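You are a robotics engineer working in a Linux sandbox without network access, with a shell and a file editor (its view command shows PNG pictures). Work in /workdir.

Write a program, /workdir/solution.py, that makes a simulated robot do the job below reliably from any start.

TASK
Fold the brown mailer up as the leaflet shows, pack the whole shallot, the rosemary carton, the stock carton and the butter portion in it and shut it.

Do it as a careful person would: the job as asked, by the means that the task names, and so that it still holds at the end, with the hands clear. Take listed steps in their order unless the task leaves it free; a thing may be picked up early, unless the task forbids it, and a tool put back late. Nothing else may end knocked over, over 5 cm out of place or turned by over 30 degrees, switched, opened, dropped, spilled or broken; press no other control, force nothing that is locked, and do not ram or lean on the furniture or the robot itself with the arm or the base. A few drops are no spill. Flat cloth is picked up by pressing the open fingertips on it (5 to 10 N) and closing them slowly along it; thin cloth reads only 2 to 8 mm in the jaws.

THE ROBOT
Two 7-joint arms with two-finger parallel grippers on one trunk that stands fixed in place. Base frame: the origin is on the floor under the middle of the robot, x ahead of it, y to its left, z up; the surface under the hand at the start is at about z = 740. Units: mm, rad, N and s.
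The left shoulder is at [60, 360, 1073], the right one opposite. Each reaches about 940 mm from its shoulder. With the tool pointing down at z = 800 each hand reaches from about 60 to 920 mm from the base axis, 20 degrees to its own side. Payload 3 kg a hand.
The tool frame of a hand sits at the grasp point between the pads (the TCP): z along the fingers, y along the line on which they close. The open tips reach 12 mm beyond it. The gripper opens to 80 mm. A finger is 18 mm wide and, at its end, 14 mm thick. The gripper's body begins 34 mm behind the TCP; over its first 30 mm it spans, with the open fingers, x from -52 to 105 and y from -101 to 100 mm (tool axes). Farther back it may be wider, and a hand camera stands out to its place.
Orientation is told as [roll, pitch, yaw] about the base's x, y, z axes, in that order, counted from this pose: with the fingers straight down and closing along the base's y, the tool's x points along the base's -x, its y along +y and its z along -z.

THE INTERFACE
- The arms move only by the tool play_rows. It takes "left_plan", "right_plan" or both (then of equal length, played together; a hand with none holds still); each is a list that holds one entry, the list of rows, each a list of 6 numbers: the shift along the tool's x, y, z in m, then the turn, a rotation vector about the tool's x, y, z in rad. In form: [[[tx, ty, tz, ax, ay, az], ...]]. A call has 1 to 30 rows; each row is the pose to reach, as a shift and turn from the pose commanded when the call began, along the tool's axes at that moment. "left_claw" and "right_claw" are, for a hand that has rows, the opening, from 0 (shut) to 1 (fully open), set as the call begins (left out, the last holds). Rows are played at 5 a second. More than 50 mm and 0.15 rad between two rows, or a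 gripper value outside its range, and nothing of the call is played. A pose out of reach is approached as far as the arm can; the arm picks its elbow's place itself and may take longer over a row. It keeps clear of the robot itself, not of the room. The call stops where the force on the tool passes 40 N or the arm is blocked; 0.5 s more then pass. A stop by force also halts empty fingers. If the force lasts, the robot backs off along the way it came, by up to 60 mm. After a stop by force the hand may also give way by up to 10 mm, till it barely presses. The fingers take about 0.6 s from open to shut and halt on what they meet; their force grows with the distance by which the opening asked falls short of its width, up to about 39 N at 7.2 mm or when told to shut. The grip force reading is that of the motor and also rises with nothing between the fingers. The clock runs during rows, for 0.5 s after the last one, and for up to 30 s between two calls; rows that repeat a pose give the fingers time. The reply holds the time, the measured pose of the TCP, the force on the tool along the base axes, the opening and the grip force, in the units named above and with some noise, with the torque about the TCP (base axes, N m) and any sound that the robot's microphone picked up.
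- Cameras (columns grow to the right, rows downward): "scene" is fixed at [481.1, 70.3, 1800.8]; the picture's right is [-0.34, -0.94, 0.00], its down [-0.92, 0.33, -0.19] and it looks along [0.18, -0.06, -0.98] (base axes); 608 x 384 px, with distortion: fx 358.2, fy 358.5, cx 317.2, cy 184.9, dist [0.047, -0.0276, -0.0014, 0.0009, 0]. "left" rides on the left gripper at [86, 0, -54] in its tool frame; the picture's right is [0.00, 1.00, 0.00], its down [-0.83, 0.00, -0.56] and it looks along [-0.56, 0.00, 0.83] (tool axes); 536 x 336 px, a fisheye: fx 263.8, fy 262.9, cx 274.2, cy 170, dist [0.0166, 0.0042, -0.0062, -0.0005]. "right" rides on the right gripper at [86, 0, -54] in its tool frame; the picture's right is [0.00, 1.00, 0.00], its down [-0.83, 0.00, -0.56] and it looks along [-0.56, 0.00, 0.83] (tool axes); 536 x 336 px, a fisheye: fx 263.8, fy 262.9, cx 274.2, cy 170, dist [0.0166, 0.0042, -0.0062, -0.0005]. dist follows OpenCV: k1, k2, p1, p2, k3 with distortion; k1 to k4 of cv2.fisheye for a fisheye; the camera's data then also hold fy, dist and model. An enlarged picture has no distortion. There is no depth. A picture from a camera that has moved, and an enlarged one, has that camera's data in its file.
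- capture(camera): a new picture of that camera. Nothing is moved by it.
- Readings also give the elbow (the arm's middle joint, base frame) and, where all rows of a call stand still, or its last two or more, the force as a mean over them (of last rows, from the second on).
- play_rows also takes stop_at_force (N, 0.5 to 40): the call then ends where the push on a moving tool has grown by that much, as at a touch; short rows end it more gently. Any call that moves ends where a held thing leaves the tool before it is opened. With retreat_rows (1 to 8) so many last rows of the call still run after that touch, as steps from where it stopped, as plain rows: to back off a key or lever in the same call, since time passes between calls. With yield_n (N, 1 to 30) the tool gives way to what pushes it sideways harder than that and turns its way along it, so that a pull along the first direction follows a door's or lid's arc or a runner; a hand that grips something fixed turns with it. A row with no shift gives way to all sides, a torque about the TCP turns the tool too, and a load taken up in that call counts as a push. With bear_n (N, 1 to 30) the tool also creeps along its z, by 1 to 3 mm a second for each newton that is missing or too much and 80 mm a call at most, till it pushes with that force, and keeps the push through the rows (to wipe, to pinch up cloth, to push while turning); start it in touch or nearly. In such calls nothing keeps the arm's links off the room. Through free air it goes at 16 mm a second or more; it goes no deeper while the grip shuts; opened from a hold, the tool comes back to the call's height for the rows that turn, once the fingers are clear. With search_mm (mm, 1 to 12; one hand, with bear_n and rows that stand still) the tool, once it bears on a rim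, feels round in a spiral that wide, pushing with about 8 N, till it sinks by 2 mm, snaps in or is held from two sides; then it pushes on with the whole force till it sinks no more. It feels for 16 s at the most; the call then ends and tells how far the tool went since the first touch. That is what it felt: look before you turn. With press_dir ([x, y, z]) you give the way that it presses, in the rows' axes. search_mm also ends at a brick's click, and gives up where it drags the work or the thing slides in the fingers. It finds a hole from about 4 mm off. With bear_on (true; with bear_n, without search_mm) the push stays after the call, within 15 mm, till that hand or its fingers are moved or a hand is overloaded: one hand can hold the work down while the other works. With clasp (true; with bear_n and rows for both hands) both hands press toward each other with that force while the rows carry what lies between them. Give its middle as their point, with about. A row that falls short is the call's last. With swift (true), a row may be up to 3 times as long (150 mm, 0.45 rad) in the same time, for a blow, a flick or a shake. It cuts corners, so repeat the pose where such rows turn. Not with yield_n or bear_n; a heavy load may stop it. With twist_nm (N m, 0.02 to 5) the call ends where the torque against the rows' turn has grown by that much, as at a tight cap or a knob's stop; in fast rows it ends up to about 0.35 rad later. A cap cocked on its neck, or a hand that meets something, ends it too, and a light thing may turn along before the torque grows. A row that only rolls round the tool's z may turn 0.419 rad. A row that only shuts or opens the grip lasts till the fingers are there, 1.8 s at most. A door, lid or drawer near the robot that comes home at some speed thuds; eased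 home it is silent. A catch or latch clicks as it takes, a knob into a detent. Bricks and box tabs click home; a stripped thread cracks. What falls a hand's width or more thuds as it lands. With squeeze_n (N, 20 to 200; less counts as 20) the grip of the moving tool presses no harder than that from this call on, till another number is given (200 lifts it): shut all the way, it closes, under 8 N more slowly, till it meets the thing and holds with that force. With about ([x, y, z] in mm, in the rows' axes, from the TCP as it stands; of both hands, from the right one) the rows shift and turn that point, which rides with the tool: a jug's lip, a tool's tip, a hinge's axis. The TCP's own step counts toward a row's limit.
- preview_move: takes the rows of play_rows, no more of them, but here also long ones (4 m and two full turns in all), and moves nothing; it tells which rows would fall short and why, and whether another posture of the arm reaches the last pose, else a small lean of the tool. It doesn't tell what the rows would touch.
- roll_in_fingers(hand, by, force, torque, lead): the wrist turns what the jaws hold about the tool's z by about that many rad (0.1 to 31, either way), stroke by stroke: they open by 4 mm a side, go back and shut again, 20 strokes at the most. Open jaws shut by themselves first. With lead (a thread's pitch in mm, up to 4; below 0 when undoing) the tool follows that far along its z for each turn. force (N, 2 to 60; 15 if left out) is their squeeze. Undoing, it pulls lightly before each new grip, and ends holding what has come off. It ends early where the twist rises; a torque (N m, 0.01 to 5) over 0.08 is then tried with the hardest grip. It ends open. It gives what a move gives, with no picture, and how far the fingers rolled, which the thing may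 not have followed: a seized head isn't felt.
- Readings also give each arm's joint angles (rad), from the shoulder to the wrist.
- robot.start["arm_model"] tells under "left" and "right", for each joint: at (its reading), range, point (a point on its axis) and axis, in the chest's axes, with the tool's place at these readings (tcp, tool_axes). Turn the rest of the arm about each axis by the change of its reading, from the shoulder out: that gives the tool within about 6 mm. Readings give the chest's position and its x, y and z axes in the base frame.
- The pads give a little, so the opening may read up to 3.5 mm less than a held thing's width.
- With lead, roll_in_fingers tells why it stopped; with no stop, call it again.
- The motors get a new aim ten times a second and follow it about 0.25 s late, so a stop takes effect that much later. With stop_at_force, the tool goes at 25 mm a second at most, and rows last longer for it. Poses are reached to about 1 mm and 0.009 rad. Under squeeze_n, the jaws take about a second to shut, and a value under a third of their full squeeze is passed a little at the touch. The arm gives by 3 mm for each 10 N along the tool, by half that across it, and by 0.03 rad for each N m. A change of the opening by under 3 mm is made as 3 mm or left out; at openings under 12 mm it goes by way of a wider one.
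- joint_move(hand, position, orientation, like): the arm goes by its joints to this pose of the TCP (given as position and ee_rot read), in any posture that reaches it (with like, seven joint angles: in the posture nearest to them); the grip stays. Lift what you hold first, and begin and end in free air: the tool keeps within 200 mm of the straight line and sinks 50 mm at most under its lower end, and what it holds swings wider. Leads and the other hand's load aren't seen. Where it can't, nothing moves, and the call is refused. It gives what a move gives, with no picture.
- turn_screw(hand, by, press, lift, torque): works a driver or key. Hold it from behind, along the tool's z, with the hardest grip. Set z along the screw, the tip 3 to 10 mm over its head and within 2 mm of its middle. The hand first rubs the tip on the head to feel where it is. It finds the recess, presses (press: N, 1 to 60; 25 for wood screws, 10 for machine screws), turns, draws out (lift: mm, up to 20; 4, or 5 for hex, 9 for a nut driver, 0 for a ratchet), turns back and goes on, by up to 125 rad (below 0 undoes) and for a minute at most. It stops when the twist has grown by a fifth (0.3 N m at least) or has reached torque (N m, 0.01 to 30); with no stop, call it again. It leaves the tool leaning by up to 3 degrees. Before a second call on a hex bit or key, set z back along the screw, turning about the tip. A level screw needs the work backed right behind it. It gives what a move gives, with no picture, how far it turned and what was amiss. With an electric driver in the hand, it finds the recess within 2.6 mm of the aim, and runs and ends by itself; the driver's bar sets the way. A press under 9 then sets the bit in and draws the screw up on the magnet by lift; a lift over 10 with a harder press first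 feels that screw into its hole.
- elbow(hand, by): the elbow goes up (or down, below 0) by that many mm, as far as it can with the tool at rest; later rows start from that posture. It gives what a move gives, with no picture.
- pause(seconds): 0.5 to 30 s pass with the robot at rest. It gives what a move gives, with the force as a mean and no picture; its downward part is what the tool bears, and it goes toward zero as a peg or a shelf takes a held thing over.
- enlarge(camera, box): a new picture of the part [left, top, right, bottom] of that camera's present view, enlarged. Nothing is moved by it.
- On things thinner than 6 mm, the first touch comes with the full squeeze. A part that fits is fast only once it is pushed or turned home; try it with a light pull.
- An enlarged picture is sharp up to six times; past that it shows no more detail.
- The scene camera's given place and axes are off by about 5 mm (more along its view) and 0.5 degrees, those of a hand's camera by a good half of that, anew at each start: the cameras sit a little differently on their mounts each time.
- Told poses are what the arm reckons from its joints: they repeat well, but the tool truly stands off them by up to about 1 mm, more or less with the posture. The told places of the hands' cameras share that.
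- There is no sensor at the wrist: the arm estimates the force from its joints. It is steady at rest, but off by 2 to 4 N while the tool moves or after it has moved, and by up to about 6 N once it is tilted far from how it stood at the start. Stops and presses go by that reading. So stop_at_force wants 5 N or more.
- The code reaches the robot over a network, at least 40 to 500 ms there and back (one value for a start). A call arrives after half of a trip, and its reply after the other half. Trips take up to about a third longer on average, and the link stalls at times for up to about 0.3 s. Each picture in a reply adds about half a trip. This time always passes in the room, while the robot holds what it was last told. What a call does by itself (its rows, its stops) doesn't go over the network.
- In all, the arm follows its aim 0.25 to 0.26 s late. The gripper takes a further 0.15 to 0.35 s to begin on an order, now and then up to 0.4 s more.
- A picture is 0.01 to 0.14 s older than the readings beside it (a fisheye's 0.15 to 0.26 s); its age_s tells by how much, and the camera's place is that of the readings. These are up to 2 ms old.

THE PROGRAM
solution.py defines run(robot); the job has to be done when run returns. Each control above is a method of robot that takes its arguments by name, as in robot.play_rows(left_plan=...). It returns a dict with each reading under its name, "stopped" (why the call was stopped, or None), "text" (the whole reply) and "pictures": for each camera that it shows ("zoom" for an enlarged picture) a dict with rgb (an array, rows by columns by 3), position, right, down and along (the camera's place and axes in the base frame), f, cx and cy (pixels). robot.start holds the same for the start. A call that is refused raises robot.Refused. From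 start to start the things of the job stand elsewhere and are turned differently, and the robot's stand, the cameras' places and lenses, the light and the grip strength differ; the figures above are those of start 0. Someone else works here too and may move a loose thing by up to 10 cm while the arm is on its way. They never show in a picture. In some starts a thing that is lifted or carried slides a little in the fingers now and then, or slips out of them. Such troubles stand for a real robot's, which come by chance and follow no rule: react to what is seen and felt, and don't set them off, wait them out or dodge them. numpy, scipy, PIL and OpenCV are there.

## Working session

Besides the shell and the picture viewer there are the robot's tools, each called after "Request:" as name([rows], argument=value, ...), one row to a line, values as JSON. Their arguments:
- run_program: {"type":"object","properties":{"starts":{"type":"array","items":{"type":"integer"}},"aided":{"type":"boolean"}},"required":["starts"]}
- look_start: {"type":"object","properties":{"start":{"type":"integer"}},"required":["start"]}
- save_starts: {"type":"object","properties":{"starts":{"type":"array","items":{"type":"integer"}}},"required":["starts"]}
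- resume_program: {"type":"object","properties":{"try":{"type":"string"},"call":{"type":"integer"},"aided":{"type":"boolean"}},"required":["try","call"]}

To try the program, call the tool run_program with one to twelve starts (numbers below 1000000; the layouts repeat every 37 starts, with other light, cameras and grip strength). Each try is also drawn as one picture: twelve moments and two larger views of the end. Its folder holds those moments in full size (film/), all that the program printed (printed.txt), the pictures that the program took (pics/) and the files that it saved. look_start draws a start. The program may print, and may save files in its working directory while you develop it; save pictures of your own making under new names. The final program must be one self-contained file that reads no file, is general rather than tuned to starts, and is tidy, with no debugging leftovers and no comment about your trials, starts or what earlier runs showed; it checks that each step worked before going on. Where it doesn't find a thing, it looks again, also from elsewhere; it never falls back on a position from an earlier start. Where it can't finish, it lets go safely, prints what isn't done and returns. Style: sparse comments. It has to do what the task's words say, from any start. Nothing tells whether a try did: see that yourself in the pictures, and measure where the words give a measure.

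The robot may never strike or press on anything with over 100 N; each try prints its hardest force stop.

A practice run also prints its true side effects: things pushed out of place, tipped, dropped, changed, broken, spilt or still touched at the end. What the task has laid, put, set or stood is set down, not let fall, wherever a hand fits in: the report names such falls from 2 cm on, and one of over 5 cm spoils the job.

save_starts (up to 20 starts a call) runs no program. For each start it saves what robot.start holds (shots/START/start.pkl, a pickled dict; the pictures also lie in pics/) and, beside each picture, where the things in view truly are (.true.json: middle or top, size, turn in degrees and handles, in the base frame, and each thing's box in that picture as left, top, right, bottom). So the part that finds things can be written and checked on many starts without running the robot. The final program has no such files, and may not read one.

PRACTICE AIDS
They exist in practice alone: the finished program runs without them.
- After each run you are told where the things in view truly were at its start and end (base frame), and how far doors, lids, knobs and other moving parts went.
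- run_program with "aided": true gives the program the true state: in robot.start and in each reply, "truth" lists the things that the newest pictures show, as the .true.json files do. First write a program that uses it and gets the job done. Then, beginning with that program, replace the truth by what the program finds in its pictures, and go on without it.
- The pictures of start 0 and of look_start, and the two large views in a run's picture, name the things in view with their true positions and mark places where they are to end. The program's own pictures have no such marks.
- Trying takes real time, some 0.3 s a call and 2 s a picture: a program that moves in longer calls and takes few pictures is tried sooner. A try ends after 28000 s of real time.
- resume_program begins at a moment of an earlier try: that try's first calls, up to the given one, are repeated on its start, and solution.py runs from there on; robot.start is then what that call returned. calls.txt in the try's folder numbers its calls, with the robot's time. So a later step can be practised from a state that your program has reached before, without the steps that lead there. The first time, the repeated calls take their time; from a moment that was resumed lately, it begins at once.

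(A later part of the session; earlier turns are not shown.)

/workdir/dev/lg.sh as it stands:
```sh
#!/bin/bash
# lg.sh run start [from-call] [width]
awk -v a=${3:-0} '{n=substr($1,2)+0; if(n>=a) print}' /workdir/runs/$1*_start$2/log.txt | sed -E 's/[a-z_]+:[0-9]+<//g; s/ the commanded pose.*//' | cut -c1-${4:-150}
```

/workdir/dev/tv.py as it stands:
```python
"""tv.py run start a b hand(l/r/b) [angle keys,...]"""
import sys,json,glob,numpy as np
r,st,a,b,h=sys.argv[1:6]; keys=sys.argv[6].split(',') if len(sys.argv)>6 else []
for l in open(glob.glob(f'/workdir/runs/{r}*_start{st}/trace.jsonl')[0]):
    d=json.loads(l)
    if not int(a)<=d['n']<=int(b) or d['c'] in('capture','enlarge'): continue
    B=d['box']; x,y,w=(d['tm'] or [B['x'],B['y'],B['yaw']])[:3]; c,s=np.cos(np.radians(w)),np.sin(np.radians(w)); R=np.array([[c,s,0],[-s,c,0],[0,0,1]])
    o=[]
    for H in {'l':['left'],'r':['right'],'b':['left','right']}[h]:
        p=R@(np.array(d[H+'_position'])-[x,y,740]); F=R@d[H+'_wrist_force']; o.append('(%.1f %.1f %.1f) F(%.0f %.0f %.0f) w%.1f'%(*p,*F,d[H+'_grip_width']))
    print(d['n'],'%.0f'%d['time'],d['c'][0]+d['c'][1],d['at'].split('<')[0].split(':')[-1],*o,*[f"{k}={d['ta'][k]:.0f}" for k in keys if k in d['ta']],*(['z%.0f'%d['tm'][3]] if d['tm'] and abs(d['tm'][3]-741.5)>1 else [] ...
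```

View /workdir/view/a.png

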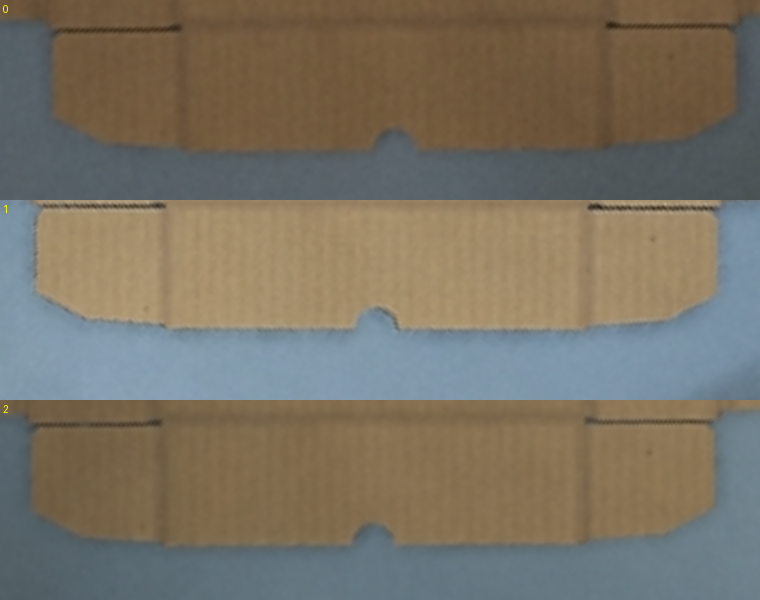

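```bash
cd /workdir && K=Ro,Rt,Ri; echo S5; python3 dev/tv.py 074 5 233 272 r $K | grep -v " pa 1563"; echo S14; python3 dev/tv.py 074 14 328 358 r $K,Rfe,Rbe| grep -v " pa 1563"
```

```text
S5
233 568 pl 1586 (135.4 -5.0 118.2) F(1 0 1) w47.5 Ro=60 Rt=61 Ri=12  
234 570 pl 1586 (99.9 -4.8 107.1) F(1 3 2) w47.5 Ro=79 Rt=63 Ri=12  
235 573 pl 1557 (88.5 -5.0 91.3) F(-4 -0 7) w48.4 Ro=86 Rt=42 Ri=43  
236 574 pl 1559 (87.5 -4.8 86.8) F(-4 1 8) w48.6 Ro=87 Rt=36 Ri=54  
237 576 pl 1559 (86.4 -4.8 84.5) F(-5 -2 10) w48.9 Ro=88 Rt=33 Ri=58  
238 578 pl 1559 (85.5 -5.2 81.7) F(-6 -2 13) w49.2 Ro=90 Rt=29 Ri=64  
239 580 pl 1559 (84.8 -5.0 80.2) F(-7 -4 17) w49.5 Ro=90 Rt=28 Ri=67  
241 584 pl 1559 (85.1 -5.4 78.1) F(-7 -2 18) w49.6 Ro=90 Rt=28 Ri=69  
244 591 pl 1559 (86.1 -5.5 73.7) F(-8 -2 16) w49.8 Ro=90 Rt=30 Ri=73  
246 596 pl 1559 (87.4 -5.4 69.5) F(-9 -2 14) w49.8 Ro=90 Rt=28 Ri=81  
247 598 pl 1559 (88.6 -5.1 66.7) F(-9 -2 16) w49.9 Ro=90 Rt=25 Ri=88  
249 602 pl 1559 (94.9 -5.6 55.9) F(-4 -0 2) w48.4 Ro=85 Rt=45 Ri=86  
250 604 pl 1559 (96.5 -5.7 52.9) F(-4 -0 2) w48.4 Ro=85 Rt=46 Ri=90  
251 606 pl 1591 (101.5 -5.5 45.4) F(-3 1 2) w36.6 Ro=88 Rt=54 Ri=99  
252 608 pl 1591 (102.1 -5.5 42.1) F(-4 0 1) w26.1 Ro=89 Rt=56 Ri=106  
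253 609 pl 1591 (103.7 -5.2 39.4) F(-5 0 1) w18.6 Ro=90 Rt=58 Ri=112  
254 611 pl 1591 (104.3 -5.4 36.9) F(-5 0 1) w18.6 Ro=90 Rt=58 Ri=115  
255 613 pl 1598 (104.6 -5.4 36.8) F(-2 1 0) w9.0 Ro=90 Rt=60 Ri=120  
256 616 pl 1591 (104.9 -4.6 34.9) F(4 -7 26) w9.2 Ro=90 Rt=63 Ri=117  
257 619 pa 1616 (104.9 -4.5 34.8) F(4 -4 26) w9.2 Ro=90 Rt=65 Ri=115  
258 622 pa 1616 (105.0 -4.4 34.7) F(4 -3 26) w9.2 Ro=90 Rt=66 Ri=114  
259 624 pa 1616 (105.0 -4.3 34.6) F(3 -3 25) w9.2 Ro=90 Rt=67 Ri=113  
260 627 pa 1616 (105.1 -5.1 34.5) F(3 -3 25) w9.2 Ro=90 Rt=68 Ri=112  
261 630 pa 1616 (104.9 -5.1 34.3) F(3 -3 24) w9.2 Ro=90 Rt=70 Ri=110  
262 632 pl 1591 (104.9 -6.8 36.7) F(-3 1 -1) w15.8 Ro=90 Rt=66 Ri=110  
263 635 pl 1598 (104.7 -6.8 36.7) F(-4 -1 0) w9.2 Ro=90 Rt=66 Ri=114  
264 638 pl 1591 (104.6 -5.7 34.3) F(3 -6 24) w9.2 Ro=90 Rt=69 Ri=111  
265 641 pa 1616 (104.7 -5.6 34.1) F(2 -4 24) w9.3 Ro=90 Rt=72 Ri=108  
266 644 pa 1616 (104.9 -5.6 33.7) F(2 -4 22) w9.3 Ro=90 Rt=75 Ri=105  
267 646 pa 1616 (104.9 -5.3 33.4) F(1 -3 22) w9.4 Ro=90 Rt=79 Ri=101  
268 649 pa 1616 (104.8 -5.2 33.2) F(1 -3 22) w9.4 Ro=90 Rt=80 Ri=100 click 
269 650 pl 1591 (104.7 -5.1 33.2) F(4 -3 27) w9.4 Ro=90 Rt=80 Ri=100  
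270 654 pa 1619 (104.6 -4.9 32.9) F(3 -3 24) w9.4 Ro=90 Rt=82 Ri=99  
271 656 pl 1591 (104.6 -4.7 34.8) F(-1 2 -0) w9.4 Ro=90 Rt=82 Ri=98  
272 659 pl 1622 (105.1 -5.0 34.8) F(-1 2 -1) w28.3 Ro=90 Rt=81 Ri=99  
S14
328 674 pl 1582 (268.5 -3.2 36.9) F(7 1 2) w47.1 Ro=4 Rt=13 Ri=13 Rfe=80  
329 677 pl 1584 (267.9 -3.6 37.1) F(8 2 2) w47.1 Ro=3 Rt=14 Ri=14 Rfe=80  
330 683 pl 1586 (134.4 -5.5 118.4) F(2 0 2) w48.0 Ro=64 Rt=55 Ri=13 Rfe=88 Rbe=83  
331 686 pl 1586 (99.7 -5.8 107.2) F(1 0 3) w48.0 Ro=84 Rt=55 Ri=14 Rfe=89 Rbe=93  
332 688 pl 1557 (88.2 -5.7 90.5) F(-0 -1 6) w48.0 Ro=90 Rt=38 Ri=44 Rfe=90 Rbe=102  
333 690 pl 1559 (87.6 -5.9 85.7) F(-2 1 7) w48.0 Ro=90 Rt=32 Ri=54 Rfe=90 Rbe=103  
334 691 pl 1559 (87.6 -5.8 83.0) F(2 0 10) w48.0 Ro=90 Rt=29 Ri=61 Rfe=90 Rbe=103  
335 692 pl 1559 (87.8 -5.7 81.6) F(1 -2 14) w48.0 Ro=90 Rt=28 Ri=64 Rfe=91 Rbe=103  
336 694 pl 1559 (87.6 -5.7 79.8) F(2 -4 19) w47.7 Ro=91 Rt=26 Ri=68 Rfe=102 Rbe=103  
339 700 pl 1559 (87.4 -5.6 75.7) F(1 -3 18) w48.0 Ro=91 Rt=29 Ri=70 Rfe=101 Rbe=104  
341 704 pl 1559 (88.3 -5.6 71.8) F(-0 -4 16) w48.0 Ro=91 Rt=29 Ri=76 Rfe=100 Rbe=102  
343 708 pl 1559 (90.3 -6.1 66.2) F(0 -1 10) w48.0 Ro=90 Rt=30 Ri=84 Rfe=92 Rbe=99  
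344 710 pl 1559 (93.3 -6.6 58.7) F(-1 -0 1) w48.0 Ro=87 Rt=46 Ri=80 Rfe=89 Rbe=89  
345 711 pl 1559 (95.1 -6.7 55.6) F(-1 -1 2) w48.0 Ro=88 Rt=45 Ri=85 Rfe=90 Rbe=89  
346 712 pl 1559 (97.0 -6.2 53.0) F(-2 -1 2) w48.0 Ro=88 Rt=46 Ri=88 Rfe=90 Rbe=89  
347 714 pl 1591 (100.3 -5.7 47.3) F(-4 -1 5) w36.6 Ro=89 Rt=45 Ri=103 Rfe=90 Rbe=89  
348 716 pl 1591 (99.4 -5.1 44.5) F(-4 -1 5) w26.4 Ro=89 Rt=48 Ri=108 Rfe=90 Rbe=89  
349 717 pl 1591 (101.0 -4.9 41.2) F(-1 -3 5) w19.2 Ro=90 Rt=52 Ri=112 Rfe=90 Rbe=90  
350 719 pl 1591 (101.3 -4.5 38.1) F(-2 -0 1) w18.6 Ro=90 Rt=54 Ri=112 Rfe=90 Rbe=90  STOP
351 721 pl 1598 (105.2 -4.7 38.1) F(4 2 0) w9.0 Ro=90 Rt=59 Ri=121 Rfe=90 Rbe=90  
352 724 pl 1591 (105.4 -4.3 34.4) F(6 -4 24) w9.0 Ro=90 Rt=61 Ri=119 Rfe=90 Rbe=90  
353 726 pa 1616 (105.4 -4.2 34.3) F(6 -4 24) w9.0 Ro=90 Rt=61 Ri=118 Rfe=90 Rbe=90  
354 729 pa 1616 (105.3 -4.1 34.3) F(6 -3 24) w9.0 Ro=90 Rt=62 Ri=118 Rfe=90 Rbe=90  
355 732 pa 1616 (105.3 -4.0 34.3) F(6 -3 24) w9.0 Ro=90 Rt=62 Ri=118 Rfe=90 Rbe=90  
356 734 pa 1616 (105.3 -3.9 34.2) F(6 -3 24) w9.0 Ro=90 Rt=62 Ri=118 Rfe=90 Rbe=90  
357 737 pa 1616 (105.2 -3.8 34.2) F(6 -3 23) w9.0 Ro=90 Rt=62 Ri=117 Rfe=90 Rbe=90  
358 739 pl 1591 (102.4 -5.3 36.4) F(-1 0 -1) w15.5 Ro=90 Rt=61 Ri=111 Rfe=90 Rbe=90  
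```

```bash
cd /workdir && echo S31; python3 dev/tv.py 074 31 305 336 r Ro,Rt,Ri | grep -v " pa 1563" | tail -16;  python3 dev/tv.py 074 31 362 392 l Lo,Lt,Li| grep -v " pa 1563"; dev/lg.sh 074 31 391 170 | head -4
```

```text
S31
321 737 pa 1616 (104.4 -5.2 33.8) F(0 -3 26) w9.2 Ro=90 Rt=68 Ri=112  
322 739 pl 1591 (105.0 -6.1 35.7) F(-3 3 0) w15.4 Ro=90 Rt=66 Ri=111  
323 741 pl 1598 (104.5 -5.5 37.1) F(-3 4 1) w9.2 Ro=90 Rt=65 Ri=115  
324 744 pl 1591 (104.3 -5.4 34.1) F(1 -2 25) w9.2 Ro=90 Rt=66 Ri=114  
325 746 pa 1616 (104.3 -5.7 34.0) F(1 -2 25) w9.2 Ro=90 Rt=68 Ri=112  
326 749 pa 1616 (104.3 -5.6 33.9) F(1 -2 26) w9.2 Ro=90 Rt=68 Ri=112  
327 752 pa 1616 (104.3 -5.5 33.8) F(1 -2 25) w9.2 Ro=90 Rt=69 Ri=111  
328 755 pa 1616 (104.2 -5.5 33.8) F(1 -2 25) w9.2 Ro=90 Rt=70 Ri=110  
329 758 pa 1616 (104.2 -5.4 33.7) F(1 -2 25) w9.2 Ro=90 Rt=70 Ri=110  
330 760 pl 1591 (105.1 -6.3 36.5) F(-1 2 -0) w15.1 Ro=90 Rt=72 Ri=107  
331 762 pl 1598 (104.4 -6.7 36.4) F(-3 1 0) w9.2 Ro=90 Rt=71 Ri=109  
332 764 pl 1591 (104.2 -5.6 32.5) F(1 -4 22) w9.4 Ro=90 Rt=81 Ri=100 click 
333 765 pl 1591 (104.2 -5.6 32.5) F(2 -5 24) w9.4 Ro=90 Rt=81 Ri=99  
334 769 pa 1619 (104.3 -5.1 32.3) F(2 -3 23) w9.4 Ro=90 Rt=83 Ri=98  
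335 771 pl 1591 (104.3 -5.3 32.5) F(-4 2 -4) w9.4 Ro=90 Rt=83 Ri=98  
336 773 pl 1622 (104.0 -5.7 32.5) F(-1 2 0) w28.5 Ro=90 Rt=82 Ri=98  
362 811 pl 1579 (-300.4 -1.6 136.9) F(-0 1 -0) w47.5 Li=-0 z763  
363 812 pl 1580 (-288.5 -3.7 20.8) F(-1 1 0) w47.5 Lo=0 Lt=-0 Li=-0 z763  
364 814 pl 1581 (-276.7 -3.7 20.5) F(-4 1 -0) w46.9 Lo=0 Lt=-0 Li=-0 z763  
365 817 pl 1582 (-267.3 -3.7 37.2) F(-7 1 0) w46.5 Lo=4 Lt=13 Li=13  
366 818 pl 1584 (-267.3 -3.7 37.4) F(-7 1 0) w46.5 Lo=4 Lt=13 Li=13  
367 825 pl 1586 (-134.8 -4.1 118.7) F(-2 2 0) w47.4 Lo=66 Lt=52 Li=12  
368 827 pl 1586 (-99.9 -5.0 106.3) F(-1 2 0) w47.5 Lo=85 Lt=56 Li=12  
369 830 pl 1557 (-90.5 -4.8 87.8) F(-0 1 2) w47.5 Lo=87 Lt=72 Li=12  
370 832 pl 1559 (-89.7 -4.9 82.6) F(0 1 2) w47.5 Lo=88 Lt=77 Li=12  
371 833 pl 1559 (-89.5 -5.1 79.2) F(-0 0 1) w47.5 Lo=88 Lt=81 Li=12  
372 835 pl 1559 (-88.9 -5.0 75.3) F(1 1 1) w47.5 Lo=88 Lt=86 Li=12  
373 836 pl 1559 (-89.3 -4.8 72.6) F(0 -1 2) w47.5 Lo=88 Lt=89 Li=12  
374 838 pl 1559 (-90.4 -4.8 68.2) F(-0 1 1) w47.5 Lo=87 Lt=95 Li=12  
375 839 pl 1559 (-90.4 -4.7 65.3) F(0 -2 2) w47.5 Lo=87 Lt=95 Li=16  
376 841 pl 1559 (-91.2 -4.8 62.2) F(2 1 3) w48.0 Lo=88 Lt=97 Li=18  
377 842 pl 1559 (-92.6 -4.9 59.0) F(4 0 2) w48.0 Lo=88 Lt=98 Li=21  
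378 844 pl 1559 (-94.4 -5.2 55.9) F(2 -0 3) w47.9 Lo=88 Lt=98 Li=26  
379 845 pl 1559 (-96.6 -5.1 52.6) F(2 -0 2) w47.9 Lo=88 Lt=98 Li=32  
380 848 pl 1591 (-100.7 -4.6 45.7) F(1 1 2) w36.1 Lo=89 Lt=98 Li=51  
381 849 pl 1591 (-102.3 -4.7 43.0) F(2 2 2) w26.6 Lo=89 Lt=98 Li=62  
382 850 pl 1591 (-99.7 -4.2 42.2) F(5 1 8) w20.8 Lo=89 Lt=98 Li=63  
383 852 pl 1591 (-98.8 -3.7 39.9) F(-2 -0 0) w24.4 Lo=89 Lt=96 Li=65  
384 854 pl 1604 (-100.0 -3.8 40.6) F(-7 1 4) w19.6 Lo=90 Lt=80 Li=86  
385 859 pl 1591 (-105.5 -4.4 41.5) F(-0 5 2) w11.4 Lo=90 Lt=61 Li=119  
386 860 pl 1591 (-104.9 -4.3 40.7) F(-4 2 4) w9.2 Lo=90 Lt=77 Li=104  
387 862 pl 1608 (-105.1 -4.4 40.8) F(-1 0 -1) w14.2 Lo=90 Lt=77 Li=102  
388 864 pl 1591 (-104.4 -5.0 37.0) F(-2 1 -1) w14.2 Lo=90 Lt=77 Li=102  
389 865 pl 1610 (-105.1 -5.3 37.1) F(-4 -1 2) w9.3 Lo=90 Lt=78 Li=102  
390 868 pl 1591 (-104.8 -5.1 35.7) F(-2 1 1) w9.4 Lo=90 Lt=81 Li=100 click STOP
391 869 pl 1152 (-104.8 -5.0 35.6) F(-1 1 -0) w29.4 Lo=90 Lt=80 Li=99  
392 871 pl 1153 (-104.7 -4.8 105.1) F(-1 -1 -1) w29.4 Lo=90 Lt=80 Li=99  
[402 887]   obs 1793 sh0.86 n350 sp0.4 (487 -4 -93) err(0.5 0.6 -0.2) front=89 back=89 Lfe=82 Lbe=85 Lo=0/90 Lt=0/80 Rfe=89/90 Rbe=84/90 Ro=86/90 Rt=88/81 Ri=92/98
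[408 892]   obs pinch:1412 sh0.77 n455 sp0.3 (487 -4 -93) err(0.8 0.7 -0.3) front=89/90 back=89/89 Lfe=82 Lbe=85 Rfe=89/90 Rbe=84/90 Ro=86/90 Rt=88/81 Ri=92/98
[408 892] Trouble: the mailer is not seen clearly
[416 903]   obs 1793 sh0.86 n355 sp0.4 (486 -3 -93) err(0.5 0.5 -0.2) front=89 back=89 Lfe=81/90 Lbe=84 Lo=0/90 Lt=0/80 Rfe=89/90 Rbe=82/90 Ro=84/90 Rt=86/81 Ri=92/98
```

```bash
cd /workdir && K=back,Ro,Rt,Ri; python3 dev/tv.py 074 14 343 386 r $K | grep -v " pa 1563" | awk '$3!="pa" || NR%3==0' | cut -d' ' -f1,4-; echo; python3 dev/tv.py 074 5 235 256 b back | awk 'NR%3==0'| cut -d' ' -f1,4-
```

```text
343 1559 (90.3 -6.1 66.2) F(0 -1 10) w48.0 back=80 Ro=90 Rt=30 Ri=84  
344 1559 (93.3 -6.6 58.7) F(-1 -0 1) w48.0 back=80 Ro=87 Rt=46 Ri=80  
345 1559 (95.1 -6.7 55.6) F(-1 -1 2) w48.0 back=80 Ro=88 Rt=45 Ri=85  
346 1559 (97.0 -6.2 53.0) F(-2 -1 2) w48.0 back=80 Ro=88 Rt=46 Ri=88  
347 1591 (100.3 -5.7 47.3) F(-4 -1 5) w36.6 back=81 Ro=89 Rt=45 Ri=103  
348 1591 (99.4 -5.1 44.5) F(-4 -1 5) w26.4 back=81 Ro=89 Rt=48 Ri=108  
349 1591 (101.0 -4.9 41.2) F(-1 -3 5) w19.2 back=82 Ro=90 Rt=52 Ri=112  
350 1591 (101.3 -4.5 38.1) F(-2 -0 1) w18.6 back=83 Ro=90 Rt=54 Ri=112  STOP
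351 1598 (105.2 -4.7 38.1) F(4 2 0) w9.0 back=83 Ro=90 Rt=59 Ri=121  
352 1591 (105.4 -4.3 34.4) F(6 -4 24) w9.0 back=83 Ro=90 Rt=61 Ri=119  
354 1616 (105.3 -4.1 34.3) F(6 -3 24) w9.0 back=84 Ro=90 Rt=62 Ri=118  
357 1616 (105.2 -3.8 34.2) F(6 -3 23) w9.0 back=84 Ro=90 Rt=62 Ri=117  
358 1591 (102.4 -5.3 36.4) F(-1 0 -1) w15.5 back=83 Ro=90 Rt=61 Ri=111  
359 1598 (105.3 -5.6 36.8) F(3 0 -2) w9.0 back=83 Ro=90 Rt=61 Ri=119  
360 1591 (105.3 -4.9 34.4) F(8 -7 24) w9.0 back=84 Ro=90 Rt=62 Ri=118  
363 1616 (105.3 -4.5 34.3) F(7 -5 22) w9.0 back=84 Ro=90 Rt=63 Ri=116  
366 1591 (102.5 -5.3 36.1) F(1 1 -1) w15.5 back=83 Ro=90 Rt=61 Ri=111  
367 1598 (105.2 -5.8 36.9) F(3 1 -2) w9.0 back=84 Ro=90 Rt=61 Ri=118  
368 1591 (105.2 -4.8 34.4) F(10 -7 25) w9.0 back=84 Ro=90 Rt=62 Ri=117  
369 1616 (105.1 -4.7 34.3) F(7 -5 24) w9.0 back=84 Ro=90 Rt=63 Ri=117  
372 1616 (105.2 -4.4 34.2) F(6 -4 23) w9.0 back=84 Ro=90 Rt=64 Ri=116  
374 1591 (102.4 -5.3 36.4) F(1 0 -1) w15.5 back=83 Ro=90 Rt=62 Ri=110  
375 1598 (105.3 -5.5 36.4) F(5 0 -2) w9.0 back=84 Ro=90 Rt=62 Ri=117  
376 1591 (105.2 -4.7 34.3) F(8 -7 24) w9.0 back=84 Ro=90 Rt=64 Ri=116  
378 1616 (105.3 -4.4 34.2) F(7 -5 23) w9.0 back=84 Ro=90 Rt=65 Ri=115  
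381 1616 (105.5 -4.4 34.2) F(6 -4 22) w9.0 back=84 Ro=90 Rt=66 Ri=114  
382 1591 (105.3 -5.1 34.8) F(2 1 -2) w9.0 back=84 Ro=90 Rt=66 Ri=114  
383 1622 (101.9 -5.0 36.0) F(-0 -1 1) w28.2 back=83 Ro=89 Rt=56 Ri=106  
384 1591 (103.5 -6.1 132.2) F(1 1 -1) w28.2 Ro=52 Rt=37 Ri=70  
385 1134 (318.5 -10.8 280.0) F(-2 1 0) w28.2 back=77 Ro=51 Ri=70  
386 1134 (318.5 -10.7 279.9) F(-2 1 0) w79.7 back=77 Ro=51 Ri=70  

237 1559 (-43.8 -69.4 54.6) F(-1 -1 14) w2.9 (86.4 -4.8 84.5) F(-5 -2 10) w48.9 back=72  
240 1563 (-44.2 -69.3 54.6) F(-0 -0 14) w2.9 (85.1 -4.9 79.0) F(-7 -3 14) w49.5 back=74  
243 1563 (-44.2 -69.9 54.5) F(1 -0 14) w2.9 (85.7 -5.3 75.1) F(-7 -2 13) w49.5 back=78  
246 1559 (-44.2 -69.9 54.5) F(1 -0 14) w2.9 (87.4 -5.4 69.5) F(-9 -2 14) w49.8 back=81  
249 1559 (-44.0 -69.9 54.5) F(1 -0 14) w2.9 (94.9 -5.6 55.9) F(-4 -0 2) w48.4 back=84  
252 1591 (-44.0 -70.2 54.5) F(1 0 14) w2.9 (102.1 -5.5 42.1) F(-4 0 1) w26.1 back=85  
255 1598 (-44.1 -69.8 54.5) F(2 -0 14) w2.9 (104.6 -5.4 36.8) F(-2 1 0) w9.0 back=83  
```

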